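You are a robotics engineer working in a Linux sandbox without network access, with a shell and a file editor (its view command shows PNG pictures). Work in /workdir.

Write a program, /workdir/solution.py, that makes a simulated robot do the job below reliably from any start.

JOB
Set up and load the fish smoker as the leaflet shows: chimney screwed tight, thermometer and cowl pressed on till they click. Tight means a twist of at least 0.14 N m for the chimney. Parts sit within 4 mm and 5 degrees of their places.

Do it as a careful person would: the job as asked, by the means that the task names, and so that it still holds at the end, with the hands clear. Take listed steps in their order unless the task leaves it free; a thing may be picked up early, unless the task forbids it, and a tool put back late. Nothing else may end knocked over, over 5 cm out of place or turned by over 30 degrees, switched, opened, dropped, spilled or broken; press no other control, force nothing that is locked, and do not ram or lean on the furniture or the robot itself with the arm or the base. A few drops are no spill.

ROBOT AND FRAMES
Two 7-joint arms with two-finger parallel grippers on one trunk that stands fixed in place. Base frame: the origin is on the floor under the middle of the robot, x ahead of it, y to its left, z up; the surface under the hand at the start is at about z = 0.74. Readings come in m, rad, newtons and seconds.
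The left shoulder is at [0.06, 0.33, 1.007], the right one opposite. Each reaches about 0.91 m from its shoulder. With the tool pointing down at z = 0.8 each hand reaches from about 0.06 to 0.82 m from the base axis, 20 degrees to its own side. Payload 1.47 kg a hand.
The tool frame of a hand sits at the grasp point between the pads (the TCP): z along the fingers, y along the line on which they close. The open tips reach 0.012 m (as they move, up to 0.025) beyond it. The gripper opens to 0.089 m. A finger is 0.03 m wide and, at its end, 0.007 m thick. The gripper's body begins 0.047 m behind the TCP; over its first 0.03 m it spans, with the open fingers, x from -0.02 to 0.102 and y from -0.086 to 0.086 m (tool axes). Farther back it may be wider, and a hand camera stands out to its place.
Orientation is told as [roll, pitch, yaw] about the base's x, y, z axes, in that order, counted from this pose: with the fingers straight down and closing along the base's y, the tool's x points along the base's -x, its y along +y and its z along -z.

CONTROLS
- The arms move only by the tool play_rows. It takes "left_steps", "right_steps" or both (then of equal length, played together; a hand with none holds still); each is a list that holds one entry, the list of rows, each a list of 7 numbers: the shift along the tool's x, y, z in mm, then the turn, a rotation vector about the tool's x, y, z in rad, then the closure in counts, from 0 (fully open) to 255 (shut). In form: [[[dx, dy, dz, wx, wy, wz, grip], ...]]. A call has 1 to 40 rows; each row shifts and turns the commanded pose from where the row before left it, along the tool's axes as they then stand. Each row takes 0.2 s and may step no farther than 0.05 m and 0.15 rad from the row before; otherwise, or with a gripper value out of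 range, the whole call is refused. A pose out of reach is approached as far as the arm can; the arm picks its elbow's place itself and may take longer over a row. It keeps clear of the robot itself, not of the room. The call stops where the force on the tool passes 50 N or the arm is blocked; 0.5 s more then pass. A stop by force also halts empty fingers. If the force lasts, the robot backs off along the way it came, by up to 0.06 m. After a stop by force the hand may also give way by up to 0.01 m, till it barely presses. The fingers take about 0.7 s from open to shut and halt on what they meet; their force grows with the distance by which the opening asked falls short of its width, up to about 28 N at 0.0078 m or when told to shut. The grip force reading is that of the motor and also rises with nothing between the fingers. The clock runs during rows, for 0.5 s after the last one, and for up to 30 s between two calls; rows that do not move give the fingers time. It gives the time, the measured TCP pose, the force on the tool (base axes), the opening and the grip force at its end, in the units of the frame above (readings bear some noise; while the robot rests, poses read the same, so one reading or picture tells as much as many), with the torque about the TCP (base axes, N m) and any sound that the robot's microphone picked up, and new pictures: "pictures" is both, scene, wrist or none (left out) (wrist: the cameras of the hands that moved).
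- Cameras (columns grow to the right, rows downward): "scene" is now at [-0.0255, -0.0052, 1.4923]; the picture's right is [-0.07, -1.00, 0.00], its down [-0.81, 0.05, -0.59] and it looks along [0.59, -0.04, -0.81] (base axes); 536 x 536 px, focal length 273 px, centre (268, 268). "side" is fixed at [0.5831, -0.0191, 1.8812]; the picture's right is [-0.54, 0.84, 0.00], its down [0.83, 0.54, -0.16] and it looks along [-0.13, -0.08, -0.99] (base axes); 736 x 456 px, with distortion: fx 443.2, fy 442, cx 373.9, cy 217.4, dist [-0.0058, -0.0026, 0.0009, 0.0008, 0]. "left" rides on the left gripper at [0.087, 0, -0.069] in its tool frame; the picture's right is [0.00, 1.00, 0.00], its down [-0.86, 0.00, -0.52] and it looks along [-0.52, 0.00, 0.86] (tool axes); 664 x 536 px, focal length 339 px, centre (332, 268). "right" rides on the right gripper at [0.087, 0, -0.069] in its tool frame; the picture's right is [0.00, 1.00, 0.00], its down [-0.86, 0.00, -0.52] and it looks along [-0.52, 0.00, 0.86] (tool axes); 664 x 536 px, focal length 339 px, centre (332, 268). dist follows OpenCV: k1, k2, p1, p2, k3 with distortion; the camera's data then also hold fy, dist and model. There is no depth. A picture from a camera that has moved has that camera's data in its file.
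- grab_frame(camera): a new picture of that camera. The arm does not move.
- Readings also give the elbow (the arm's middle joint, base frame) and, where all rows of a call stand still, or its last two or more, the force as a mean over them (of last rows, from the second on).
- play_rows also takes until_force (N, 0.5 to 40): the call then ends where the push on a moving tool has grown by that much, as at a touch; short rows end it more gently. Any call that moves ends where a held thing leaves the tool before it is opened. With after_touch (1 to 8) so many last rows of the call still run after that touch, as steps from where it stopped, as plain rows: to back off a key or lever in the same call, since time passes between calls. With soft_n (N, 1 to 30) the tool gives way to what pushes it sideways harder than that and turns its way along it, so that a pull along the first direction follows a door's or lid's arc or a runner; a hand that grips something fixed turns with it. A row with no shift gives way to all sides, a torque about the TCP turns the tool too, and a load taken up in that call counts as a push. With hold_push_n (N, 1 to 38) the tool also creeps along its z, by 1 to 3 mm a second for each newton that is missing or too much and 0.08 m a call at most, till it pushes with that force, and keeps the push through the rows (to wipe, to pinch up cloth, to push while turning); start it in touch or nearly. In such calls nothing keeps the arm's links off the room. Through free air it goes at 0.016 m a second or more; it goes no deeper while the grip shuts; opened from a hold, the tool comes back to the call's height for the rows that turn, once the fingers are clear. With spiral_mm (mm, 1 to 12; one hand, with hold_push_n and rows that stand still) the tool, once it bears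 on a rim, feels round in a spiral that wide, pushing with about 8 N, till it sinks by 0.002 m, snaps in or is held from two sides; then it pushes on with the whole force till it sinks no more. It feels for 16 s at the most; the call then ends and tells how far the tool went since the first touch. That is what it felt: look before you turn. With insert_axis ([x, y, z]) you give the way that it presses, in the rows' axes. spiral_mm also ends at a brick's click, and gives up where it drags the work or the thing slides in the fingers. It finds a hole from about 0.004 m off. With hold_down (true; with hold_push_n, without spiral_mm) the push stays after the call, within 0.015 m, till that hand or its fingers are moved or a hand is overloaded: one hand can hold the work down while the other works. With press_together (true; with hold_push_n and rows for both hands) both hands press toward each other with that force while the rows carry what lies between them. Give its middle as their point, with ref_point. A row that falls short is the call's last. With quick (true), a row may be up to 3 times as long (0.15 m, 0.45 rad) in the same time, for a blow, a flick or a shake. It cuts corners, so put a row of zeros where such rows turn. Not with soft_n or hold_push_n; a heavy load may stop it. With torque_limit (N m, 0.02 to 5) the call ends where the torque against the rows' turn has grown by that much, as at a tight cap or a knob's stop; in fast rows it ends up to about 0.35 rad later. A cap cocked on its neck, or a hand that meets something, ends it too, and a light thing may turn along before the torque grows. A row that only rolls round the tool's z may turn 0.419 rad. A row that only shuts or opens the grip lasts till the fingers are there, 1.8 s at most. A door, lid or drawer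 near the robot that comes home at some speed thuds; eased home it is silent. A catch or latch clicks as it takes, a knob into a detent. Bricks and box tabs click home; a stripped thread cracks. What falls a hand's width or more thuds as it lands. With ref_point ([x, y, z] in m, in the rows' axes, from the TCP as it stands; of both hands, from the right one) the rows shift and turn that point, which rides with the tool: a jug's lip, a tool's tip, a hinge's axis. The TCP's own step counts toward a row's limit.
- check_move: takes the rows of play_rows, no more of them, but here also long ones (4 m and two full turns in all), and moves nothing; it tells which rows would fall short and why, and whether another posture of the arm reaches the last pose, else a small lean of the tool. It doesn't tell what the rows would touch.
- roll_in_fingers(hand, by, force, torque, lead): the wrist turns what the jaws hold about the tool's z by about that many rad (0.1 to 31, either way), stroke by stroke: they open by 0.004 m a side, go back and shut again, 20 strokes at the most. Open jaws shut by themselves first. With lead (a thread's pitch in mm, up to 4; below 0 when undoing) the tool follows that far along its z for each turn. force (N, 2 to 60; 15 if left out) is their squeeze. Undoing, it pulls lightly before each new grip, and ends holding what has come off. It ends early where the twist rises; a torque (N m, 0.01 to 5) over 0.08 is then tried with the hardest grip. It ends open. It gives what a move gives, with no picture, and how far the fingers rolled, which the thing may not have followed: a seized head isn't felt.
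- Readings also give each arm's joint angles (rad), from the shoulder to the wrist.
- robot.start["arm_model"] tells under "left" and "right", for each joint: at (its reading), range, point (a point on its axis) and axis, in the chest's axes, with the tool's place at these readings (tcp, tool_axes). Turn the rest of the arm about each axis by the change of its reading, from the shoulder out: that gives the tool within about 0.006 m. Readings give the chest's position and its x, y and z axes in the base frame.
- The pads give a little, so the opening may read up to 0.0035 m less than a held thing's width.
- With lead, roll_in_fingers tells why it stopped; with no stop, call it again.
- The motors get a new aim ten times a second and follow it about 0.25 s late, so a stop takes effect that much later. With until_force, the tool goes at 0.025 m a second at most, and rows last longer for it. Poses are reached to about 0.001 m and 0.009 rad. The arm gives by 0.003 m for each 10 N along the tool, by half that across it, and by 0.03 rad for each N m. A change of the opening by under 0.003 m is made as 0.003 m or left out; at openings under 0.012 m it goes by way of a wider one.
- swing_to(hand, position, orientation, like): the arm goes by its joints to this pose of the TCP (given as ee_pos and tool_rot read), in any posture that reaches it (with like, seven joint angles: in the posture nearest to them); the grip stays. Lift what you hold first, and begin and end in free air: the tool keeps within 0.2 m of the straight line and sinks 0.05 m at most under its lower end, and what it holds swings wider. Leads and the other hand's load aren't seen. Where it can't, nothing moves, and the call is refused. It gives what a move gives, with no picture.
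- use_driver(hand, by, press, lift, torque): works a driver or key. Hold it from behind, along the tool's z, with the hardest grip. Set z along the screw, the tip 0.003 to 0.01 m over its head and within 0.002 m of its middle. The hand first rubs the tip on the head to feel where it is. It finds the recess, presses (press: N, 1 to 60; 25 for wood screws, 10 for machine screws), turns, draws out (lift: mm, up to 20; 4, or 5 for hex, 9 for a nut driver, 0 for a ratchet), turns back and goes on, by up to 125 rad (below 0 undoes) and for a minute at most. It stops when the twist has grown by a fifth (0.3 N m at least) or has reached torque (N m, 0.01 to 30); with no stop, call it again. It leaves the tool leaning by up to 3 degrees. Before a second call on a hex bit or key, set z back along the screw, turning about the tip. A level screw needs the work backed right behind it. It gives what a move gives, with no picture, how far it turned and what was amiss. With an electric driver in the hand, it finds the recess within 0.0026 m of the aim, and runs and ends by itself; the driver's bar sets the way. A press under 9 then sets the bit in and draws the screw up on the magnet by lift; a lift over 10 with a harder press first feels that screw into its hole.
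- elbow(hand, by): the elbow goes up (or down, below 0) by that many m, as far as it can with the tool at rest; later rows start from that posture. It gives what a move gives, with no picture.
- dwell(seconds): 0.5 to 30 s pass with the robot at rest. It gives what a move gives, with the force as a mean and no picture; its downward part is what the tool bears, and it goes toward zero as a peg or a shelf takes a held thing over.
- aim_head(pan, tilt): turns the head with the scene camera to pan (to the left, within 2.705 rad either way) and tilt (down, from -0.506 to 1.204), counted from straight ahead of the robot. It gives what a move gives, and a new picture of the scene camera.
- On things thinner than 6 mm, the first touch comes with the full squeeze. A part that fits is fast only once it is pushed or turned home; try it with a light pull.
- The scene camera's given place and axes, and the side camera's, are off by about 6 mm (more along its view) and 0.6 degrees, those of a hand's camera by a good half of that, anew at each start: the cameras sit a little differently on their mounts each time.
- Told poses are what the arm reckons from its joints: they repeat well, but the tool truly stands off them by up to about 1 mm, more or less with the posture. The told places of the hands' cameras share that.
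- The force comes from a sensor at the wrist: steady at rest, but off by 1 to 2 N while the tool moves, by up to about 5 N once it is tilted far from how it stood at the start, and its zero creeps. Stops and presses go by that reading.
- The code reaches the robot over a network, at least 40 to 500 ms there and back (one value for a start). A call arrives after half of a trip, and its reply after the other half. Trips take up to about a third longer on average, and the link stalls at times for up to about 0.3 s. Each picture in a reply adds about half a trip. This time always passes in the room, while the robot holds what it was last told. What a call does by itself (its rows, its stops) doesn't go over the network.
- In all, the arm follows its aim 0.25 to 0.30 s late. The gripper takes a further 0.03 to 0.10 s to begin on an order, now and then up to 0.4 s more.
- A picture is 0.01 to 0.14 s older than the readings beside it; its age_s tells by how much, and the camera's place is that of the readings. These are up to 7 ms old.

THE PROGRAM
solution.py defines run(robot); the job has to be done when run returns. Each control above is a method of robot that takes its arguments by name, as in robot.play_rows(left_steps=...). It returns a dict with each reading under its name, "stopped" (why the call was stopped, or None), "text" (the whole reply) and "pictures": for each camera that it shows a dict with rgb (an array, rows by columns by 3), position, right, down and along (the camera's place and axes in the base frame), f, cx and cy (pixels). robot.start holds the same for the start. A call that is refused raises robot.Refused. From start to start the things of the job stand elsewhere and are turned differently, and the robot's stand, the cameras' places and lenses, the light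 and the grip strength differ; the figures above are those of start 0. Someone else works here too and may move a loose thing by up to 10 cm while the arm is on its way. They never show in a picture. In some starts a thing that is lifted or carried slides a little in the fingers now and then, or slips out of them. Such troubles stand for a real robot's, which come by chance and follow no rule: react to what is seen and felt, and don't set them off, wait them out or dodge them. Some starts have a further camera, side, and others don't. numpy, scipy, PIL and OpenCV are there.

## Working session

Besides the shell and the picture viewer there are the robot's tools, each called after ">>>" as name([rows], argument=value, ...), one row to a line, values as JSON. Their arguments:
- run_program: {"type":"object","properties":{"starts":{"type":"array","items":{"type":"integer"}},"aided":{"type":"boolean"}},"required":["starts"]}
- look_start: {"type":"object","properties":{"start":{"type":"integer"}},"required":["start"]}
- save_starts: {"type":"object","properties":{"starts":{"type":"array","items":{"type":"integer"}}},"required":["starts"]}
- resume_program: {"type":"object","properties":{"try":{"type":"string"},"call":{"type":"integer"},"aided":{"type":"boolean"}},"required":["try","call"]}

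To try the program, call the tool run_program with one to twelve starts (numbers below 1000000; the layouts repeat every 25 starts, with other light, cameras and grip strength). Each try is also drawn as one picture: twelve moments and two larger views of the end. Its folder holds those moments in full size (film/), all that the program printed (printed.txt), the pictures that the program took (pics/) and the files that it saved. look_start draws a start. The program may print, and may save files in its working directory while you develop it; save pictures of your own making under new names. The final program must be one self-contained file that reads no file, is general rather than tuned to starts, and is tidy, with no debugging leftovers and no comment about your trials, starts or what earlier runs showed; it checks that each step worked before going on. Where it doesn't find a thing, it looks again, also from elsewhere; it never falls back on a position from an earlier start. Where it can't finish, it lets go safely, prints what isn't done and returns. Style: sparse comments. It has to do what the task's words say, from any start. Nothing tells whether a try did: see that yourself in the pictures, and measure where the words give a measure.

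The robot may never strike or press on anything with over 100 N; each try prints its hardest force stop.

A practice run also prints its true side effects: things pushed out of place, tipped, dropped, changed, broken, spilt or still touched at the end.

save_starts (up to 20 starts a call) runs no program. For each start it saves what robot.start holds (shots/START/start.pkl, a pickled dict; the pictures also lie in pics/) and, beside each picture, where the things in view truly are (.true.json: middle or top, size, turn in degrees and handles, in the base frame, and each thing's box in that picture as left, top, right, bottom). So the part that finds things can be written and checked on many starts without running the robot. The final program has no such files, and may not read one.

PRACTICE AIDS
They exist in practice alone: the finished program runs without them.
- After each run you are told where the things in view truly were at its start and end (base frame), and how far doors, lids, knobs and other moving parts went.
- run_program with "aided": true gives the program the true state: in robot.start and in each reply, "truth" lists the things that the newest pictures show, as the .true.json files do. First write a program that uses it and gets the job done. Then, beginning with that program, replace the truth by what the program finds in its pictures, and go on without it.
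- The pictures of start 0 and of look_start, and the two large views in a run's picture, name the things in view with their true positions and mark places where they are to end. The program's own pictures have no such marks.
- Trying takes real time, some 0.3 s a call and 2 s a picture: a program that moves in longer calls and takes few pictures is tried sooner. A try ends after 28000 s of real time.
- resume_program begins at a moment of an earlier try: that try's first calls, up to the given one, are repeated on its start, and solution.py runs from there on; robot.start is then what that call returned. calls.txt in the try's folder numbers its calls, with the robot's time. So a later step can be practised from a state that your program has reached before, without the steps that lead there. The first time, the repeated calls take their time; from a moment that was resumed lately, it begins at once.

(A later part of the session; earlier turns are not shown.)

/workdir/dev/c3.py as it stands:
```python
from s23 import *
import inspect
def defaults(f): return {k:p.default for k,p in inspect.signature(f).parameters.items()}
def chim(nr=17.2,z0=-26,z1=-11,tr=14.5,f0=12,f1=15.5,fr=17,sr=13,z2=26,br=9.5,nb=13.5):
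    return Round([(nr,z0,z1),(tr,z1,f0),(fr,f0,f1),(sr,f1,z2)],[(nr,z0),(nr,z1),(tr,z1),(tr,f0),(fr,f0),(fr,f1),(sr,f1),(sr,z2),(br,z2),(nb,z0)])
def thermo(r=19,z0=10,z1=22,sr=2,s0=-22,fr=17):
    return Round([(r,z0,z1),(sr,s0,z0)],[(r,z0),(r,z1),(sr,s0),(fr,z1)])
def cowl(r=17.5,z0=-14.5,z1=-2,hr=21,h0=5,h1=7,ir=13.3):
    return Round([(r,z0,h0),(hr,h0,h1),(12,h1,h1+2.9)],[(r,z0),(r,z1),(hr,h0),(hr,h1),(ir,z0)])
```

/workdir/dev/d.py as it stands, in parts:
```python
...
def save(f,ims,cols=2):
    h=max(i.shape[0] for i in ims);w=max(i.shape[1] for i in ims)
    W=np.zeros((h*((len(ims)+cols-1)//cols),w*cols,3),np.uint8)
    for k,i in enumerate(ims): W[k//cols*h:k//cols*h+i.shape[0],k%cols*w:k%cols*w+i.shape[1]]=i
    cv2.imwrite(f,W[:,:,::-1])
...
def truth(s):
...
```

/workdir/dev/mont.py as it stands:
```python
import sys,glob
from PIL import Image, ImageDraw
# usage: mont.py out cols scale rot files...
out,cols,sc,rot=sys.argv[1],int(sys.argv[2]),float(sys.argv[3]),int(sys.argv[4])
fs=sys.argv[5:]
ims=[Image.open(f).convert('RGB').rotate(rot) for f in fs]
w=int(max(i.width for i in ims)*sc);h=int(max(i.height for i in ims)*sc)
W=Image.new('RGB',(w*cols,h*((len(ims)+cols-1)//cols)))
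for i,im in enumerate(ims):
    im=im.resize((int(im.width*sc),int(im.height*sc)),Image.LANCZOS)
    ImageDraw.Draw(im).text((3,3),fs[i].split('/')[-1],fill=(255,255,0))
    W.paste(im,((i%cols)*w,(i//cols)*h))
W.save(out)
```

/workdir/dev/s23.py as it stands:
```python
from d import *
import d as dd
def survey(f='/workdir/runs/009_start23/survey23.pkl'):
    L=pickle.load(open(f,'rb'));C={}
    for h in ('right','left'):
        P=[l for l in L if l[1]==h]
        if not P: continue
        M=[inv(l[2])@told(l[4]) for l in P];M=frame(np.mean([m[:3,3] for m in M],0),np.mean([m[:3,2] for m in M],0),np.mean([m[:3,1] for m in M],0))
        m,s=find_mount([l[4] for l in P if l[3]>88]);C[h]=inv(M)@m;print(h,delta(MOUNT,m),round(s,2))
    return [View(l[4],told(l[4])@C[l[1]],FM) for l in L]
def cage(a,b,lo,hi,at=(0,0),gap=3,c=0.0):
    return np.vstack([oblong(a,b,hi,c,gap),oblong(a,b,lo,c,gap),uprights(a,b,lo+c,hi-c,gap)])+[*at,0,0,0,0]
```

```bash
cd /workdir; cat src/20_see.py src/25_search.py src/30_parts.py
```

```text
# ---------------------------------------------------------------- shapes

def line(a, b, gap=5.0):
    """Edge samples: rows of a point and a direction."""
    a, b = np.array(a, float), np.array(b, float)
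    n = max(2, int(norm(b - a) / gap))
    return np.c_[a + np.outer((np.arange(n) + 0.5) / n, b - a), np.tile(unit(b - a), (n, 1))]


def oblong(a, b, z, corner=0.0, gap=5.0, at=(0, 0)):
    sides = [line((corner - a, s * b, z), (a - corner, s * b, z), gap) for s in (1, -1)]
    sides += [line((s * a, corner - b, z), (s * a, b - corner, z), gap) for s in (1, -1)]
    return np.vstack(sides) + [*at, 0, 0, 0, 0]


def uprights(a, b, low, high, gap=5.0):
    return mirrored(line((a, b, low), (a, b, high), gap))


def ring(r, z, n=24, at=(0, 0)):
    a = np.arange(n) * 2 * np.pi / n
    return np.c_[at[0] + r * np.cos(a), at[1] + r * np.sin(a), np.full(n, z), -np.sin(a), np.cos(a), np.zeros(n)]


def mirrored(edges):
    return np.vstack([edges * [x, y, 1, x, y, 1] for x in (1, -1) for y in (1, -1)])


def block(a, b, low, high, at=(0, 0)):
    return [[at[0] - a, at[1] - b, low], [at[0] + a, at[1] + b, high]]


def walls(a, b, thick, low, high):
    return ([block(a, thick / 2, low, high, (0, s * (b - thick / 2))) for s in (1, -1)]
            + [block(thick / 2, b, low, high, (s * (a - thick / 2), 0)) for s in (1, -1)])


class Shape:
    """Sharp edges to look for, and blocks that fill the body."""

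    def __init__(self, edges, blocks):
        self.edges = np.vstack(edges)
        self.blocks = np.array(blocks, float).reshape(-1, 2, 3)

    def outline(self, eye):
        return self.edges

    def hides(self, points, eye):
        way = (eye - points + 1e-9)[:, None]
        t = [(side - points[:, None]) / way for side in (self.blocks[:, 0] + 0.4, self.blocks[:, 1] - 0.4)]
        enter, leave = np.minimum(*t).max(2), np.maximum(*t).min(2)
        return ((leave > enter) & (leave > 0) & (enter < 1)).any(1)

    def distance(self, points):
        out = np.maximum(self.blocks[:, 0] - points[..., None, :], points[..., None, :] - self.blocks[:, 1])
        return (norm(np.maximum(out, 0), axis=-1) + np.minimum(out.max(-1), 0)).min(-1)


class Round(Shape):
    """A turned part: stacked cylinders (radius, low, high) and circular edges (radius, height)."""

    def __init__(self, stack, rings):
        super().__init__([ring(r, z, int(8 + 1.3 * r)) for r, z in rings], [])
        self.stack = np.array(stack, float)
        self.flanks = np.vstack([line((r, 0, low), (r, 0, high), 3) for r, low, high in stack if high - low > 3])

    def outline(self, eye):
        r, z = self.flanks[:, 0], self.flanks[:, 2]
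        spread = np.arccos(np.minimum(r / (norm(eye[:2]) + 1e-9), 1))
        sides = [np.arctan2(eye[1], eye[0]) + s * spread for s in (1, -1)]
        return np.vstack([self.edges] + [np.c_[r * np.cos(a), r * np.sin(a), z, self.flanks[:, 3:]] for a in sides])

    def hides(self, points, eye):
        steps = np.arange(1, 50, 1.5)[:, None]
        return (self.distance(points[:, None] + unit(eye - points)[:, None] * steps) < -0.3).any(1)

    def distance(self, points):
        r, z = norm(points[..., :2], axis=-1)[..., None], points[..., 2:]
        side, end = r - self.stack[:, 0], np.maximum(self.stack[:, 1] - z, z - self.stack[:, 2])
        return (np.hypot(np.maximum(side, 0), np.maximum(end, 0)) + np.minimum(np.maximum(side, end), 0)).min(-1)


# ---------------------------------------------------------------- pictures

def sample(image, pixels):
    flat_list = np.ascontiguousarray(pixels.reshape(len(pixels), -1, 2), np.float32)
    values = cv2.remap(image, flat_list, None, cv2.INTER_LINEAR, borderMode=cv2.BORDER_REPLICATE)
    return values.reshape(pixels.shape[:-1] + image.shape[2:])


class View:
    """A picture, the camera's pose, and the pixels that the gripper leaves free."""

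    def __init__(self, picture, T, free=None):
        self.rgb, self.T, self.f = picture["rgb"], T, picture["f"]
        self.centre = np.array([picture["cx"], picture["cy"]]) - 0.5
        self.smooth = cv2.GaussianBlur(self.rgb.astype(np.float32), (0, 0), 0.7)
        self.free = np.ones(self.rgb.shape[:2], np.uint8) if free is None else free.copy()
        self.free[:4] = self.free[-4:] = self.free[:, :4] = self.free[:, -4:] = 0

    @property
    def eye(self):
        return self.T[:3, 3]

    def project(self, points):
        local = apply(inv(self.T), points)
        return local[..., :2] / np.maximum(local[..., 2:], 1e-3) * self.f + self.centre

    def sees(self, pixels):
        return sample(self.free, np.clip(pixels, -9, 9999)) > 0

    def on_level(self, pixels, z):
        pixels = np.asarray(pixels, float)
        ray = np.concatenate([(pixels - self.centre) / self.f, np.ones_like(pixels[..., :1])], -1) @ self.T[:3, :3].T
        return self.eye + ray * (z - self.eye[2]) / np.minimum(ray[..., 2:], -1e-3)

    def trace(self, shape, T, others=()):
        """The shape's visible edge samples: points, pixels and normals in the picture."""
        eye = apply(inv(T), self.eye)
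        edges = shape.outline(eye)
        points = apply(T, edges[:, :3])
        pixels = self.project(points)
        tangent = self.project(apply(T, edges[:, :3] + edges[:, 3:])) - pixels
        seen = self.sees(pixels) & (norm(np.cross(edges[:, 3:], unit(eye - edges[:, :3])), axis=1) > 0.25)
        seen[seen] = ~shape.hides(edges[seen, :3], eye)
        for other, U in others:
            seen[seen] = ~other.hides(apply(inv(U), points[seen]), apply(inv(U), self.eye))
        return edges[seen, :3], pixels[seen], unit(tangent[seen, ::-1] * [-1, 1])

    def contrast(self, pixels, normals, reach):
        """Edge strength across each sample, in half pixels from -reach to reach."""
        across = np.arange(-reach - 0.5, reach + 0.6, 0.5)[:, None, None] * normals[:, None, None]
        aside = np.array([-2.0, -1, 0, 1, 2])[:, None] * (normals[:, ::-1] * [-1, 1])[:, None, None]
        strip = sample(self.smooth, pixels[:, None, None] + across + aside)
        profile = strip.mean(2)
        slant = norm(strip[:, 1:-1, 3] - strip[:, 1:-1, 1], axis=2) / 2
        return np.maximum(norm(profile[:, 2:] - profile[:, :-2], axis=2) - slant, 0) / np.sqrt(3)

    def slopes(self, T, points, normals):
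        """Pixels that the samples move along their normals for each mm and degree that the shape moves."""
        to_camera = inv(self.T) @ T
        local = apply(to_camera, points)
        rate = np.c_[normals, -np.sum(normals * local[:, :2], 1) / local[:, 2]] * self.f / local[:, 2:]
        rate = rate @ to_camera[:3, :3]
        return np.c_[rate, np.cross(points, rate) * rad(1)]


def nudged(T, step):
    return T @ pose(step[:3], rad(step[3:]))


def gather(views, shape, T, reach, others):
    slopes, strength = [np.zeros((0, 6))], [np.zeros((0, 4 * reach + 1))]
    for view in views:
        points, pixels, normals = view.trace(shape, T, others)
        if len(points):
            slopes.append(view.slopes(T, points, normals))
            strength.append(view.contrast(pixels, normals, reach))
    return np.vstack(slopes), np.vstack(strength)


def peaks(strength, width):
    """Offset in pixels and weight of the edge nearest to each sample."""
    offsets = (np.arange(strength.shape[1]) - strength.shape[1] // 2)[1:-1] / 2
    a, b, c = strength[:, :-2], strength[:, 1:-1], strength[:, 2:]
    merit = ((b >= a) & (b > c)) * b / (b + 5) * np.exp(-0.5 * (offsets / width) ** 2)
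    at = np.arange(len(b)), merit.argmax(1)
    return offsets[at[1]] + 0.25 * (a - c)[at] / np.minimum((a - 2 * b + c)[at], -1e-6), merit[at]


def search(slopes, strength, spread):
    """The step within the spread that lays most samples on edges."""
    rng = np.random.default_rng(0)
    merit, middle = (strength / (strength + 6)).astype(np.float32), strength.shape[1] // 2
    rows = np.arange(len(merit)) * merit.shape[1]
    steps = rng.uniform(-1, 1, (2500, 6)) * spread
    steps[0] = 0
    for blur, keep, scatter in ((3, 40, 0.22), (2, 25, 0.12), (1, 12, 0.06), (0.5, 5, 0.03), (0.5, 1, 0)):
        soft = cv2.GaussianBlur(merit, (15, 1), blur).ravel()
        at = np.clip(np.rint(2 * steps @ slopes.T) + middle, 0, 2 * middle).astype(int)
        best = steps[np.argsort(-soft[rows + at].sum(1))[:keep]]
        steps = np.vstack([best, np.repeat(best, 30, 0) + rng.normal(0, scatter, (30 * keep, 6)) * spread])
        steps = np.clip(steps, -1.2 * spread, 1.2 * spread)
    return best[0]


def fit(views, shape, T, spread, others=()):
    """Lays the shape's edges on those in the pictures. The spread tells how far the guess may be off, in mm
    and degrees along its own axes. Gives the pose and the share of the edges that were found."""
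    spread = np.array(spread, float)
    slopes, _ = gather(views, shape, T, 1, others)
    if len(slopes) < 12:
        return T, 0.0
    reach = int(np.clip(np.percentile(norm(slopes * spread, axis=1), 90) * 1.3 + 2, 3, 45))
    slopes, strength = gather(views, shape, T, reach, others)
    some = slice(None, None, 1 + len(slopes) // 700)
    total = search(slopes[some], strength[some], spread)
    for width in (1.6, 1.2, 0.9, 0.9):
        slopes, strength = gather(views, shape, nudged(T, total), 4, others)
        if len(slopes) < 12:
            return T, 0.0
        offsets, merit = peaks(strength, width)
        step, stiff = np.zeros(6), 0.1 / (spread + 1e-4) ** 2
        for _ in range(4):
            weighted = slopes.T * merit / (1 + ((offsets - slopes @ step) / 0.6) ** 2)
            step = np.linalg.solve(weighted @ slopes + np.diag(stiff), weighted @ offsets - stiff * total)
        total = total + step
    return nudged(T, total), float(merit.mean())


# ---------------------------------------------------------------- searching

BINS = 12


def edge_maps(smooth, tolerance):
    """For each direction, how near a clean edge of that direction is to each pixel."""
    gx, gy = [cv2.Sobel(smooth, -1, *d) / 4 for d in ((1, 0), (0, 1))]
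    xx, xy, yy = [cv2.GaussianBlur(cv2.transform(g, np.full((1, 3), 1 / 3)), (0, 0), 0.8)
                  for g in (gx * gx, gx * gy, gy * gy)]
    strength, twice = np.hypot(xx - yy, 2 * xy) ** 0.5, np.arctan2(2 * xy, xx - yy)
    strength = strength ** 2 / (strength ** 2 + 50)
    disc = cv2.getStructuringElement(cv2.MORPH_ELLIPSE, (2 * (tolerance // 2) + 1,) * 2)
    maps = np.array([cv2.GaussianBlur(cv2.dilate(strength * np.maximum(np.cos(twice - a), 0) ** 4, disc), (0, 0),
                                      0.4 * tolerance) for a in np.arange(BINS, dtype=np.float32) * 2 * np.pi / BINS])
    return maps - maps.mean(0)


def bins(normals):
    return np.rint(np.arctan2(normals[:, 1], normals[:, 0]) / np.pi * BINS).astype(int) % BINS


def directions(n):
    z, a = 1 - (2 * np.arange(n) + 1) / n, np.arange(n) * np.pi * (3 - 5 ** 0.5)
    return np.c_[np.sqrt(1 - z * z) * np.cos(a), np.sqrt(1 - z * z) * np.sin(a), z]


def grid(*axes):
    return np.stack(np.meshgrid(*axes, indexing="ij"), -1).reshape(-1, len(axes))


def guess_round(views, shape, centre, reach, axes, keep):
    """The likeliest poses of a turned part near the centre, over the given directions of its axis."""
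    shifts = grid(*[np.arange(-(r // 3), r // 3 + 1) * 3.0 for r in reach])
    scores, count = np.zeros((len(axes), len(shifts))), np.zeros((len(axes), 1))
    poses = [along(centre, axis) for axis in axes]
    for view in views:
        if not view.sees(view.project(centre[None]))[0]:
            continue
        scale = view.f / norm(view.eye - centre)
        maps = edge_maps(view.smooth, int(np.ceil(2 * scale))) * view.free
        moves = view.project(centre + shifts) - view.project(centre)
        for i, T in enumerate(poses):
            _, pixels, normals = view.trace(shape, T)
            at = np.clip(np.rint(pixels[:, None] + moves).astype(int), 0, np.array(maps.shape[:0:-1]) - 1)
            scores[i] += maps[bins(normals)[:, None], at[..., 1], at[..., 0]].sum(0)
            count[i] += len(pixels)
    scores /= np.sqrt((count + 1) * (count.mean() + 1))
    found = []
    for i in np.argsort(-scores.max(1)):
        if len(found) < keep and all(angle(axes[i], T[:3, 2]) > rad(25) for T in found):
            found.append(shifted(poses[i], shifts[scores[i].argmax()]))
    return found


# ---------------------------------------------------------------- the gripper

MOUNT = frame((86.7, 0, -69.4), (-0.5166, 0, 0.8562), (-0.8562, 0, -0.5166))
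FINGER_EDGES = np.vstack([
    line((11, 54.85, 8), (11, 54.87, -5), 1.4), line((11, 55.9, -9), (11, 55.97, -27), 1.5),
    line((15.54, 47, 10.93), (15.54, 51.5, 10.93), 0.7), line((11, 44.35, 11.64), (-9, 44.38, 11.64), 1.5),
    line((-14.36, 44.34, 6), (-14.36, 44.34, -23), 1.5), line((12.2, 65.24, -39.8), (12.2, 62.08, -36.6), 0.55)])
FINGERS = Shape([FINGER_EDGES, FINGER_EDGES * [1, -1, 1, 1, -1, 1]], [block(1, 1, -200, -199)])


def find_mount(pictures):
    """Where the camera truly sits on the gripper, from the outline of the open fingers."""
    view = View({**pictures[0], "rgb": np.max([p["rgb"] for p in pictures], axis=0)}, MOUNT)
    T, _ = fit([view], FINGERS, np.eye(4), [9, 9, 9, 0.8, 0.8, 0.8])
    T, found = fit([view], FINGERS, T, [1.5] * 6)
    return inv(T) @ MOUNT, found
```

```bash
cd /workdir; ls dev 2>/dev/null; cat d.py s23.py c3.py survey.py mont.py 2>/dev/null
```

```text
C10r.npy
C23l.npy
C23r.npy
ba.py
base.py
c1.py
c2.py
c3.py
cal10r.pkl
d.py
fingerP.pkl
m_box.py
m_fin.py
mont.py
mount23.pkl
s23.py
survey.py
vis.py
```

```bash
cd /workdir/dev; cat d.py s23.py c3.py survey.py mont.py; cat ../solution.py | tail -40; cat ../shots/0/*/*scene*.true.json 2>/dev/null | head -c 3000; ls ../shots/0 ../shots/0/*
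```

```text
import sys,glob,json,pickle,os,time
for _f in sorted(glob.glob('/workdir/src/*.py')): exec(compile(open(_f).read(),_f,'exec'))
np.set_printoptions(precision=2,suppress=True,linewidth=200)
def told(c):
    return frame(np.array(c['position'])*1000,c['along'],c['down'])
def loadpic(f):
    c=json.load(open(f[:-4]+'.json'));c['rgb']=cv2.imread(f)[:,:,::-1].copy();return c
def save(f,ims,cols=2):
    h=max(i.shape[0] for i in ims);w=max(i.shape[1] for i in ims)
    W=np.zeros((h*((len(ims)+cols-1)//cols),w*cols,3),np.uint8)
    for k,i in enumerate(ims): W[k//cols*h:k//cols*h+i.shape[0],k%cols*w:k%cols*w+i.shape[1]]=i
    cv2.imwrite(f,W[:,:,::-1])
def overlay(v,items,sc=4,gamma=0.75,pad=15,maxw=620,dots=True,full=False,text=''):
    P=[v.trace(s,T)[1] for s,T in items];uv=np.vstack(P)
    if not len(uv) and not full: return np.zeros((5,5,3),np.uint8)
    lo=np.zeros(2,int) if full else np.maximum(uv.min(0)-pad,0).astype(int);hi=np.array(v.rgb.shape[1::-1]) if full else (uv.max(0)+pad).astype(int)
    im=v.rgb[lo[1]:hi[1],lo[0]:hi[0]];sc=min(sc,maxw/max(im.shape[1],im.shape[0]*1.2))
    im=cv2.resize((255*(im/255.)**gamma).astype(np.uint8),None,fx=sc,fy=sc,interpolation=cv2.INTER_CUBIC if sc>1 else cv2.INTER_AREA)
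    if dots:
      for k,p in enumerate(P):
        for q in ((p-lo+0.5)*sc-0.5): cv2.circle(im,tuple(np.round(q*8).astype(int)),8,[(255,0,0),(0,255,0),(255,0,255),(255,255,0)][k%4],-1,cv2.LINE_AA,3)
    if text: cv2.putText(im,text,(3,13),0,0.45,(255,255,0),1,cv2.LINE_AA)
    return im
def plane(v,O,ex,ey,res=0.25,gamma=0.8,grid=10,axes=(0,1)):
    a=np.arange(ex[0],ex[1],res);b=np.arange(ey[1],ey[0],-res)
    A,B=np.meshgrid(a,b);P=np.zeros(A.shape+(3,));P[...,axes[0]]=A;P[...,axes[1]]=B
    uv=v.project(apply(O,P)).astype(np.float32)
    im=cv2.remap(v.rgb,uv[...,0],uv[...,1],cv2.INTER_CUBIC);im=(255*(im/255.)**gamma).astype(np.uint8)
    if grid:
        o=im.copy()
        for g in range(int(np.ceil(ex[0]/grid))*grid,int(ex[1])+1,grid):
            x=int(round((g-ex[0])/res));cv2.line(o,(x,0),(x,o.shape[0]),(0,255,0),1)
            for i in (im,o): cv2.putText(i,str(g),(x+1,10),0,0.33,(255,0,0))
        for g in range(int(np.ceil(ey[0]/grid))*grid,int(ey[1])+1,grid):
            y=int(round((ey[1]-g)/res));cv2.line(o,(0,y),(o.shape[1],y),(0,255,0),1)
            for i in (im,o): cv2.putText(i,str(g),(1,y-1),0,0.33,(255,0,0))
        im=cv2.addWeighted(im,0.75,o,0.25,0)
    return im
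def show(T): return f'{T[:3,3].round(2)} {np.degrees(Rotation.from_matrix(T[:3,:3]).as_euler("xyz")).round(2)}'
def delta(A,B):
    D=inv(A)@B;return np.r_[D[:3,3],np.degrees(rotvec(D))]
FM=np.ones((536,664),np.uint8)
for sx in (1,-1):
    cv2.fillPoly(FM,[np.array([[332+sx*(x-332),y] for x,y in [(0,536),(0,470),(50,455),(140,320),(195,318),(225,400),(195,500),(332,500),(332,536)]],np.int32)],0)
def fitdims(views,make,d,free,T,spread,mounts=None,widths=(2.5,2,1.5,1,1,0.8),verbose=True):
    """joint pose, dims (and camera mount) fit"""
    d=dict(d);spread=np.array(spread,float);C=np.eye(4);T0=[v.T.copy() for v in views];d0=dict(d)
    for w in widths:
        S=make(**d);A=[];b=[];m=[]
        S2=[make(**{**d,f:d[f]+0.01}) for f in free]
        for v in views:
            pts,pix,n=v.trace(S,T)
            if not len(pts): continue
            eye=apply(inv(T),v.eye);E=S.outline(eye)[:,:3]
            idx=np.array([np.argmin(((E-p)**2).sum(1)) for p in pts])
            J=v.slopes(T,pts,n)
            JD=[]
            for s in S2:
                E2=s.outline(eye)[:,:3]
                if len(E2)!=len(E): JD.append(np.zeros(len(pts)));continue
                JD.append((J[:,:3]*(E2[idx]-E[idx])/0.01).sum(1))
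            JM=-v.slopes(v.T,apply(inv(v.T)@T,pts),n) if mounts else np.zeros((len(pts),6))
            o,me=peaks(v.contrast(pix,n,int(2*w+2)),w)
            A.append(np.column_stack([J,JM]+JD));b.append(o);m.append(me)
        A=np.vstack(A);b=np.concatenate(b);m=np.concatenate(m)
        st=np.r_[0.1/(spread+1e-4)**2,np.full(6,1e-3),np.full(len(free),0.05)];x=np.zeros(A.shape[1])
        for _ in range(6):
            W=A.T*m/(1+((b-A@x)/(0.5*w))**2);x=np.linalg.solve(W@A+np.diag(st),W@b)
        T=nudged(T,x[:6]);C=nudged(C,x[6:12])
        for v,t in zip(views,T0): v.T=t@C
        for f,e in zip(free,x[12:]): d[f]+=e
    if verbose:
        print(show(T),'score',m.mean().round(3),'med',np.median(np.abs(b)).round(2),{f:round(float(d[f]),2) for f in free})
        if mounts: print('mount change',delta(np.eye(4),C))
    return T,d,C
from scipy.optimize import least_squares
def collect(views,S,Ts,w=1.0):
    obs=[]
    for v,T in zip(views,Ts):
        pts,pix,n=v.trace(S,T);E=S.outline(apply(inv(T),v.eye))[:,:3]
        idx=np.array([np.argmin(((E-p)**2).sum(1)) for p in pts])
        o,me=peaks(v.contrast(pix,n,4),w);obs.append((idx,pix+n*o[:,None],n,np.sqrt(me)))
    return obs
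def truth(s):
    out={}
    for c in ('side','scene','left','right'):
        f=f'/workdir/shots/{s}/pics/000_{c}.true.json'
        if os.path.exists(f):
            for t in json.load(open(f))['things']:
                l=out.setdefault(t['name'],[])
                if not any(t['centre']==u['centre'] for u in l): l.append(t)
    return out
from d import *
import d as dd
def survey(f='/workdir/runs/009_start23/survey23.pkl'):
    L=pickle.load(open(f,'rb'));C={}
    for h in ('right','left'):
        P=[l for l in L if l[1]==h]
        if not P: continue
        M=[inv(l[2])@told(l[4]) for l in P];M=frame(np.mean([m[:3,3] for m in M],0),np.mean([m[:3,2] for m in M],0),np.mean([m[:3,1] for m in M],0))
        m,s=find_mount([l[4] for l in P if l[3]>88]);C[h]=inv(M)@m;print(h,delta(MOUNT,m),round(s,2))
    return [View(l[4],told(l[4])@C[l[1]],FM) for l in L]
def cage(a,b,lo,hi,at=(0,0),gap=3,c=0.0):
    return np.vstack([oblong(a,b,hi,c,gap),oblong(a,b,lo,c,gap),uprights(a,b,lo+c,hi-c,gap)])+[*at,0,0,0,0]
from s23 import *
import inspect
def defaults(f): return {k:p.default for k,p in inspect.signature(f).parameters.items()}
def chim(nr=17.2,z0=-26,z1=-11,tr=14.5,f0=12,f1=15.5,fr=17,sr=13,z2=26,br=9.5,nb=13.5):
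    return Round([(nr,z0,z1),(tr,z1,f0),(fr,f0,f1),(sr,f1,z2)],[(nr,z0),(nr,z1),(tr,z1),(tr,f0),(fr,f0),(fr,f1),(sr,f1),(sr,z2),(br,z2),(nb,z0)])
def thermo(r=19,z0=10,z1=22,sr=2,s0=-22,fr=17):
    return Round([(r,z0,z1),(sr,s0,z0)],[(r,z0),(r,z1),(sr,s0),(fr,z1)])
def cowl(r=17.5,z0=-14.5,z1=-2,hr=21,h0=5,h1=7,ir=13.3):
    return Round([(r,z0,h0),(hr,h0,h1),(12,h1,h1+2.9)],[(r,z0),(r,z1),(hr,h0),(hr,h1),(ir,z0)])
import pickle
class Rig:
    def __init__(s,robot):
        s.robot=robot;s.state=robot.start
        chest=pose(np.array(s.state['chest position'])*1000,np.array(s.state['chest axes']).T)
        s.left,s.right=[Hand(s,n,s.state['arm_model'][n],chest) for n in ('left','right')]
        s.log=[]
    def note(s,r):
        s.state=r;return r
    def shot(s,h,tag,T=None):
        h.play((h.rows([T]) if T is not None else [])+h.still(4),pictures='none')
        r=s.robot.grab_frame(camera=h.name)
        s.log.append((tag,h.name,h.pose,h.opening,r['pictures'][h.name],s.left.pose,s.right.pose))
    def look(s,h,tag,c,d,yaw,tilt,up=60):
        T=tool((0,0,0),rad(yaw),0.543-rad(tilt))
        T[:3,3]=np.array(c)-T[:3,:3]@(np.array([-0.517,0,0.856])*d+[87,0,-69])
        q,cost=h.chain.solve(T)
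        if not np.isfinite(cost[0]): print('skip',tag,yaw,tilt);return
        if np.abs(q[0]-h.read('joint angles')).max()>0.9:
            h.play(h.rows([shifted(h.pose,Z*max(0,980-h.pose[2,3]))]))
            U=shifted(T,Z*max(0,980-T[2,3]))
            try: h.swing(U)
            except s.robot.Refused as e: print('refused',tag,yaw,tilt,e);return
        s.shot(h,tag,T)
        print(tag,yaw,tilt,np.round(q[0],2),h.read('joint angles'),s.state['stopped'])
    def park(s,h):
        h.play(h.rows([shifted(h.pose,Z*max(0,1030-h.pose[2,3]))]))
        h.swing(tool((330,h.side*450,1080),0))
import sys,glob
from PIL import Image, ImageDraw
# usage: mont.py out cols scale rot files...
out,cols,sc,rot=sys.argv[1],int(sys.argv[2]),float(sys.argv[3]),int(sys.argv[4])
fs=sys.argv[5:]
ims=[Image.open(f).convert('RGB').rotate(rot) for f in fs]
w=int(max(i.width for i in ims)*sc);h=int(max(i.height for i in ims)*sc)
W=Image.new('RGB',(w*cols,h*((len(ims)+cols-1)//cols)))
for i,im in enumerate(ims):
    im=im.resize((int(im.width*sc),int(im.height*sc)),Image.LANCZOS)
    ImageDraw.Draw(im).text((3,3),fs[i].split('/')[-1],fill=(255,255,0))
    W.paste(im,((i%cols)*w,(i//cols)*h))
W.save(out)
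        s.shot(h,tag,T)
        print(tag,yaw,tilt,np.round(q[0],2),h.read('joint angles'),s.state['stopped'])
    def park(s,h):
        h.play(h.rows([shifted(h.pose,Z*max(0,1030-h.pose[2,3]))]))
        h.swing(tool((330,h.side*450,1080),0))

def run(robot):
    rig=Rig(robot);L,R=rig.left,rig.right
    L.play(L.still(2),pictures='none');rig.shot(L,'cal');rig.shot(R,'cal')
    T=frame((450,-60,1080),Y,X)   # right hand points left, camera up
    if T[2,0]<0: T=frame((450,-60,1080),Y,-X)
    print(R.chain.solve(T));R.swing(T)
    def camat(h,eye,at,down):
        return frame(eye,np.array(at)-np.array(eye),down)@inv(MOUNT)
    for roll in (0,90):
        U=T@pose(turn=Z*rad(roll))
        if not np.isfinite(R.chain.solve(U)[1][0]): U=T@pose(turn=-Z*rad(roll))
        R.play(R.rows([U]),pictures='none')
        for g in ((0,150,240) if roll==0 else (0,240)):
            R.grip=g;R.play(R.still(4),pictures='none')
            C=camat(L,(450,-40,1330),(450,-130,1080),Y*-1)
            best=None
            for d in (X,-X,Y,-Y):
                C=camat(L,(450,-70,1330),(450,-140,1080),d);c=L.chain.solve(C)[1][0]
                if np.isfinite(c) and (best is None or c<best[0]): best=(c,C)
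            if g==0 and roll==0: print(best);L.swing(best[1])
            rig.shot(L,f'g{roll}_{g}',best[1]);print(R.opening,rig.state['stopped'])
    R.grip=150;R.play(R.rows([T]),pictures='none')
    F=frame((450,120,1080),-Y,Z)
    if not np.isfinite(L.chain.solve(F)[1][0]): F=frame((450,120,1080),-Y,-Z)
    print(L.chain.solve(F));L.play(L.rows([shifted(L.pose,Y*200)]),pictures='none');L.swing(F)
    rig.shot(L,'front')
    L.grip=110
    for y in (40,10,-10,-20,-30,-40):
        G=F.copy();G[1,3]=y
        s=L.play(L.rows([G],step=15),pictures='none',until_force=10);print(y,s,L.pose[:3,3],L.read('force'))
    print(rig.state['text'])
    rig.shot(L,'close')
    L.play(L.rows([F]),pictures='none')
    pickle.dump(rig.log,open('grip.pkl','wb'))
{"time_s": 0.0, "things": [{"name": "fire box", "centre": [0.561, -0.093, 0.767], "size": [0.238, 0.158, 0.055], "yaw": -97.0, "tilt": 0, "foot_top_z": [0.74, 0.795], "box": [244, 231, 319, 280]}, {"name": "drip plate", "centre": [0.417, 0.32, 0.766], "size": [0.15, 0.1, 0.026], "yaw": 142.0, "tilt": 0, "foot_top_z": [0.753, 0.779], "box": [122, 276, 181, 327]}, {"name": "smoke chamber", "centre": [0.598, -0.393, 0.811], "size": [0.256, 0.146, 0.135], "yaw": -90.0, "tilt": 0, "foot_top_z": [0.744, 0.879], "box": [328, 203, 418, 265]}, {"name": "wood chip pan", "centre": [0.407, 0.116, 0.755], "size": [0.05, 0.06, 0.023], "yaw": -89.0, "tilt": 0, "foot_top_z": [0.744, 0.767], "box": [210, 289, 228, 310]}, {"name": "wood chip pan", "centre": [0.489, 0.118, 0.755], "size": [0.05, 0.06, 0.023], "yaw": -89.0, "tilt": 0, "foot_top_z": [0.744, 0.767], "box": [211, 268, 228, 287]}, {"name": "sprat rod", "centre": [0.612, 0.302, 0.81], "size": [0.02, 0.134, 0.105], "yaw": -89.0, "tilt": 0, "foot_top_z": [0.758, 0.863], "box": [156, 221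, 170, 261]}, {"name": "salmon rod", "centre": [0.614, 0.138, 0.814], "size": [0.016, 0.134, 0.098], "yaw": -89.0, "tilt": 0, "foot_top_z": [0.765, 0.863], "box": [208, 218, 217, 258]}, {"name": "sprat rod", "centre": [0.612, 0.261, 0.81], "size": [0.02, 0.134, 0.105], "yaw": -89.0, "tilt": 0, "foot_top_z": [0.758, 0.863], "box": [169, 220, 183, 260]}, {"name": "sprat rod", "centre": [0.613, 0.22, 0.81], "size": [0.02, 0.134, 0.105], "yaw": -89.0, "tilt": 0, "foot_top_z": [0.758, 0.863], "box": [182, 219, 195, 259]}, {"name": "salmon rod", "centre": [0.615, 0.097, 0.814], "size": [0.016, 0.134, 0.098], "yaw": -89.0, "tilt": 0, "foot_top_z": [0.765, 0.863], "box": [221, 217, 229, 257]}, {"name": "sprat rod", "centre": [0.614, 0.179, 0.81], "size": [0.02, 0.134, 0.105], "yaw": -89.0, "tilt": 0, "foot_top_z": [0.758, 0.863], "box": [195, 218, 206, 258]}, {"name": "smoker lid", "centre": [0.426, -0.394, 0.764], "size": [0.23, 0.15, 0.04], "yaw": -90.0, "tilt": 0, "foot_top_z": [0.744, 0.784], "box": [338, 265, 423, 309]}, {"name": "thermometer", "centre": [0.46, 0.034, 0.767], "size": [0.038, 0.038, 0.044], "yaw": 42.0, "tilt": 157, "foot_top_z": [0.737, 0.798], "box": [237, 278, 250, 290]}, {"name": "chimney", "centre": [0.324, -0.076, 0.757], "size": [0.036, 0.034, 0.052], "yaw": -18.0, "tilt": 89, "foot_top_z": [0.734, 0.78], "box": [274, 312, 293, 328]}, {"name": "chimney cowl", "centre": [0.338, -0.155, 0.762], "size": [0.042, 0.042, 0.029], "yaw": -176.0, "tilt": 27, "foot_top_z": [0.738, 0.785], "box": [303, 306, 317, 321]}, {"name": "rod stand", "centre": [0.528, 0.198, 0.792], "size": [0.28, 0.33, 0.104], "yaw": -89.0, "tilt": 0, "foot_top_z": [0.74, 0.844], "box": [150, 217, 239, 318]}]}../shots/0/start.pkl

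../shots/0:
pics
start.pkl

../shots/0/pics:
000_left.json
000_left.png
000_left.true.json
000_right.json
000_right.png
000_right.true.json
000_scene.json
000_scene.png
000_scene.true.json
000_side.json
000_side.png
000_side.true.json
```

View /workdir/start0/pics/000_scene.png

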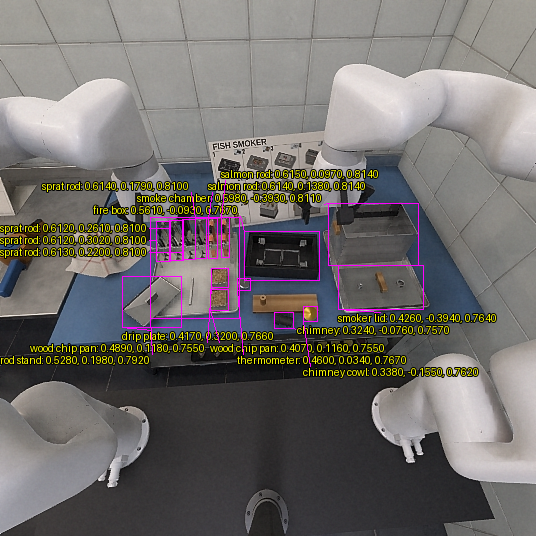

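```bash
cd /workdir/dev; cat > t1.py <<'E'
from s23 import *
V=survey()
ims=[cv2.resize(V[i].rgb,None,fx=0.75,fy=0.75,interpolation=cv2.INTER_AREA) for i in (0,3,9,13,16,27,30,35,40)]
save('/tmp/a.png',ims,3)
for k,v in truth(23).items():
    for t in v: print(k,t['centre'],t['yaw'],t['tilt'],t['foot_top_z'])
E
python t1.py
```

```text
right [-0.87  1.02 -1.06  0.03 -0.19  0.2 ] 0.85
left [ 1.85  0.29 -5.2  -0.25  0.29  0.27] 0.88
fire box [0.5, -0.091, 0.767] -95.0 0 [0.74, 0.795]
drip plate [0.349, 0.225, 0.765] 21.0 1 [0.751, 0.779]
smoke chamber [0.536, -0.416, 0.811] -95.0 0 [0.744, 0.879]
wood chip pan [0.336, 0.116, 0.755] -86.0 0 [0.744, 0.767]
wood chip pan [0.418, 0.121, 0.755] -86.0 0 [0.744, 0.767]
sprat rod [0.53, 0.312, 0.81] -86.0 0 [0.758, 0.863]
sprat rod [0.533, 0.271, 0.81] -86.0 0 [0.758, 0.863]
sprat rod [0.536, 0.23, 0.81] -86.0 0 [0.758, 0.863]
sprat rod [0.538, 0.189, 0.81] -86.0 0 [0.758, 0.863]
salmon rod [0.541, 0.148, 0.814] -86.0 0 [0.765, 0.863]
salmon rod [0.544, 0.107, 0.814] -86.0 0 [0.765, 0.863]
smoker lid [0.365, -0.401, 0.764] -95.0 0 [0.744, 0.784]
thermometer [0.395, 0.04, 0.762] -45.0 180 [0.74, 0.784]
chimney [0.286, 0.006, 0.764] 78.0 71 [0.74, 0.789]
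chimney cowl [0.303, -0.162, 0.766] -100.0 0 [0.752, 0.781]
rod stand [0.452, 0.204, 0.792] -86.0 0 [0.74, 0.844]
```

View /tmp/a.png

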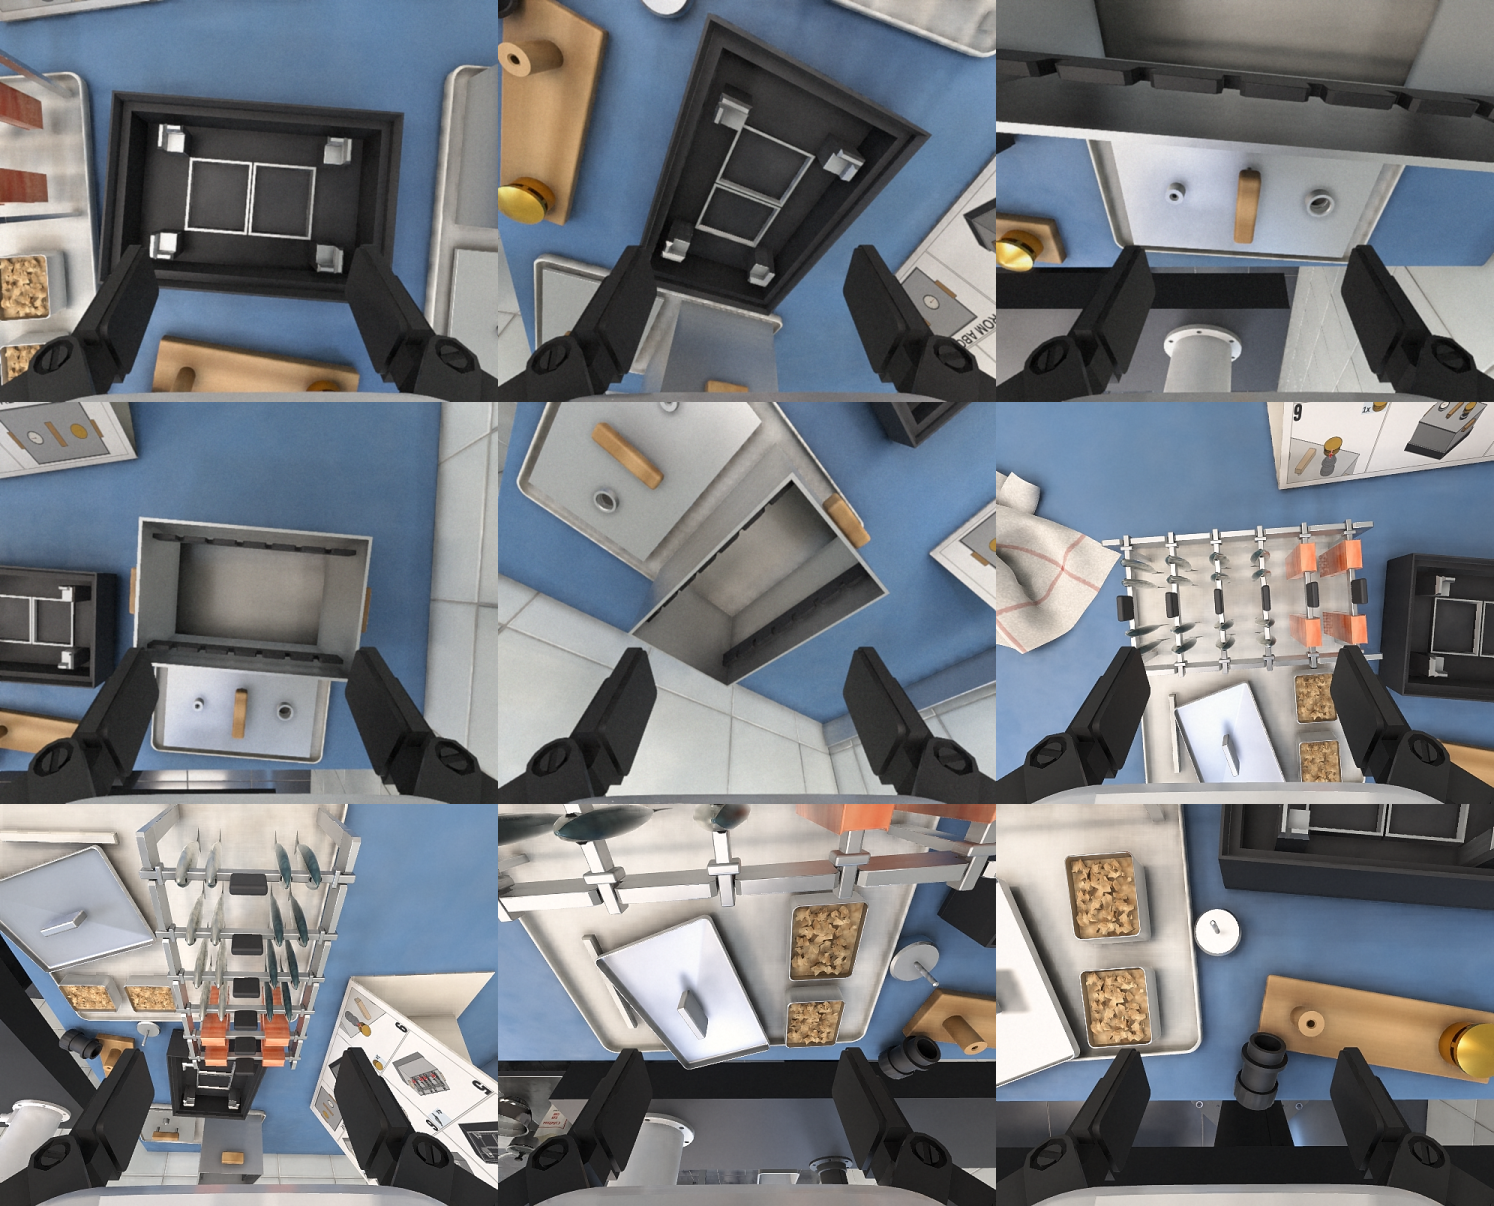

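```bash
cd /workdir/dev; cat m_box.py | head -50; python - <<'E'
from d import *
for s in range(25):
    t=truth(s)
    f=lambda n:' '.join(f"{int(u['centre'][0]*1000)},{int(u['centre'][1]*1000)},y{int(u['yaw'])}"+(f",t{u['tilt']}" if u['tilt'] else '') for u in t.get(n,[]))
    print(s,'B',f('fire box'),'| C',f('smoke chamber'),'| L',f('smoker lid'),'| S',f('rod stand'),'| T',f('thermometer'),'| Ch',f('chimney'),'| Co',f('chimney cowl'))
E
```

```text
from vis import *
D=dict(a=119,b=79,h=55,fa=1,fb=62,fc=35.5,fz=9,ft=2.5,ia=108,ib=68,iz=46,px=62,py=37,pz=35,floor=3,ra=116.5,rb=76.5)
def box(d):
    globals().update(d)
    E=[crect(a,b,h,30),crect(a,b,0,20),posts(-a,a,-b,b,0,h),crect(ia,ib,iz,20)]
    for s in (1,-1):
        E+=[rect(s*fa,s*fb,-fc,fc,fz,10),rect(s*(fa+ft),s*(fb-ft),-fc+ft,fc-ft,fz,10)]
    E.append(mirror(np.vstack([seg((px,py,pz),(px+12,py,pz),4),seg((px,py,pz),(px,py+12,pz),4)])))
    B=walls(a,b,2.5,0,h)+walls(a,b,a-ia,0,iz)+[(sx*px,sx*82,sy*py,sy*57,0,pz) for sx in (1,-1) for sy in (1,-1)]
    return np.vstack(E),B
def outer(d):
    globals().update(d)
    return np.vstack([crect(a,b,h,30),crect(a,b,0,20),posts(-a,a,-b,b,0,h)]),[(-a,a,-b,b,0,h)]
def rim(d):
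    globals().update(d)
    return np.vstack([crect(a,b,h,30),crect(fb,fc,fz,20)]),walls(a,b,2.5,0,h)+walls(a,b,a-ia,0,iz)+[(sx*px,sx*82,sy*py,sy*57,0,pz) for sx in (1,-1) for sy in (1,-1)]
0 B 561,-93,y-97 | C 598,-393,y-90 | L 426,-394,y-90 | S 528,198,y-89 | T 460,34,y42,t157 | Ch 324,-76,y-18,t89 | Co 338,-155,y-176,t27
1 B 656,-205,y10 | C 686,-482,y-87 | L 515,-492,y-87 | S  | T 428,-40,y89,t61 | Ch 431,-184,y-122,t115 | Co 474,-265,y-88
2 B 605,-196,y-96 | C 650,-477,y-89 | L 478,-480,y-89 | S  | T 517,-75,y-173,t180 | Ch 472,-180,y112,t115 | Co 410,-285,y-20,t24
3 B 639,-196,y-92 | C 683,-496,y-86 | L 511,-507,y-86 | S  | T 476,-122,y-90 | Ch 494,-197,y115,t89 | Co 485,-305,y82,t25
4 B 610,-40,y81 | C 646,-356,y-93 | L 474,-347,y-93 | S 575,254,y-88 | T 393,39,y93 | Ch 397,-53,y-37,t115 | Co 467,-158,y-132,t25
5 B 623,-40,y-90 | C 714,-369,y-91 | L 542,-366,y-91 | S  | T 496,76,y175,t42 | Ch 416,-10,y-14,t89 | Co 497,-108,y-32
6 B 564,-114,y180 | C 603,-460,y-90 | L 431,-462,y-90 | S  | T 353,-3,y39,t157 | Ch 337,-138,y-72,t89 | Co 352,-208,y-88
7 B 681,-132,y-88 | C 757,-469,y-97 | L 586,-448,y-97 | S  | T 520,-81,y-149,t3 | Ch 539,-142,y-82 | Co 523,-206,y94
8 B 631,-87,y-83 | C 707,-369,y-89 | L 535,-372,y-89 | S 637,214,y-89 | T 439,9,y-20 | Ch 449,-105,y-157,t89 | Co 482,-186,y-164
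9 B 596,-83,y-85 | C 670,-396,y-89 | L 499,-399,y-89 | S  | T 432,47,y-30,t180 | Ch 444,-110,y-10,t89 | Co 429,-199,y5
10 B 527,-91,y-101 | C 621,-407,y-90 | L 449,-406,y-90 | S  | T 376,-22,y-90 | Ch 376,-90,y-90 | Co 337,-193,y-143,t22
11 B 547,-136,y-96 | C 604,-462,y-92 | L 432,-458,y-92 | S  | T 388,-36,y14 | Ch 375,-148,y-80 | Co 345,-228,y-179,t28
12 B 558,-89,y176 | C 576,-438,y-92 | L 404,-432,y-92 | S 519,155,y-89 | T 349,-35,y-58,t41 | Ch 390,-161,y-54,t89 | Co 378,-223,y-3
13 B 623,-40,y-90 | C 700,-349,y-81 | L 530,-378,y-81 | S  | T 476,87,y-94,t92 | Ch 482,-48,y6,t89 | Co 471,-124,y7
14 B 647,-143,y-91 | C 692,-461,y-97 | L 522,-439,y-97 | S  | T 544,-105,y40,t180 | Ch 442,-139,y122,t89 | Co 475,-254,y91,t24
15 B 633,-136,y-86 | C 716,-433,y-91 | L 544,-430,y-91 | S  | T 476,-72,y-90 | Ch 476,-140,y-90 | Co 451,-253,y-45,t23
16 B 637,-193,y-89 | C 687,-479,y-84 | L 516,-497,y-84 | S  | T 433,-102,y66 | Ch 501,-146,y165,t89 | Co 509,-297,y82,t23
17 B 655,-154,y-91 | C 710,-456,y-91 | L 538,-452,y-91 | S  | T 413,-90,y100,t180 | Ch 502,-134,y-92 | Co 474,-210,y75
18 B 689,-184,y-93 | C 731,-515,y-91 | L 559,-512,y-91 | S  | T 504,-45,y173,t143 | Ch 464,-164,y-40,t89 | Co 531,-302,y-22,t28
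19 B 662,-138,y24 | C 711,-464,y-91 | L 539,-461,y-91 | S  | T 466,-100,y-91 | Ch 438,-162,y1,t89 | Co 447,-247,y-122
20 B 622,-96,y84 | C 683,-426,y-92 | L 511,-419,y-92 | S  | T 481,-29,y-91 | Ch 443,-101,y-82,t115 | Co 480,-165,y-91
21 B 564,-157,y179 | C 604,-435,y-90 | L 432,-435,y-90 | S  | T 440,-14,y-47,t61 | Ch 379,-123,y86,t89 | Co 356,-190,y-95
22 B 609,-42,y-83 | C 666,-333,y-93 | L 495,-325,y-93 | S  | T 491,8,y-154,t180 | Ch 379,-30,y-74,t115 | Co 414,-109,y-81
23 B 500,-91,y-95 | C 536,-416,y-95 | L 365,-401,y-95 | S 452,204,y-86 | T 395,40,y-45,t180 | Ch 286,6,y78,t71 | Co 303,-162,y-100
24 B 585,-27,y-91 | C 641,-338,y-89 | L 469,-342,y-89 | S  | T 472,104,y129,t61 | Ch 418,-46,y-99 | Co 432,-115,y-81
```

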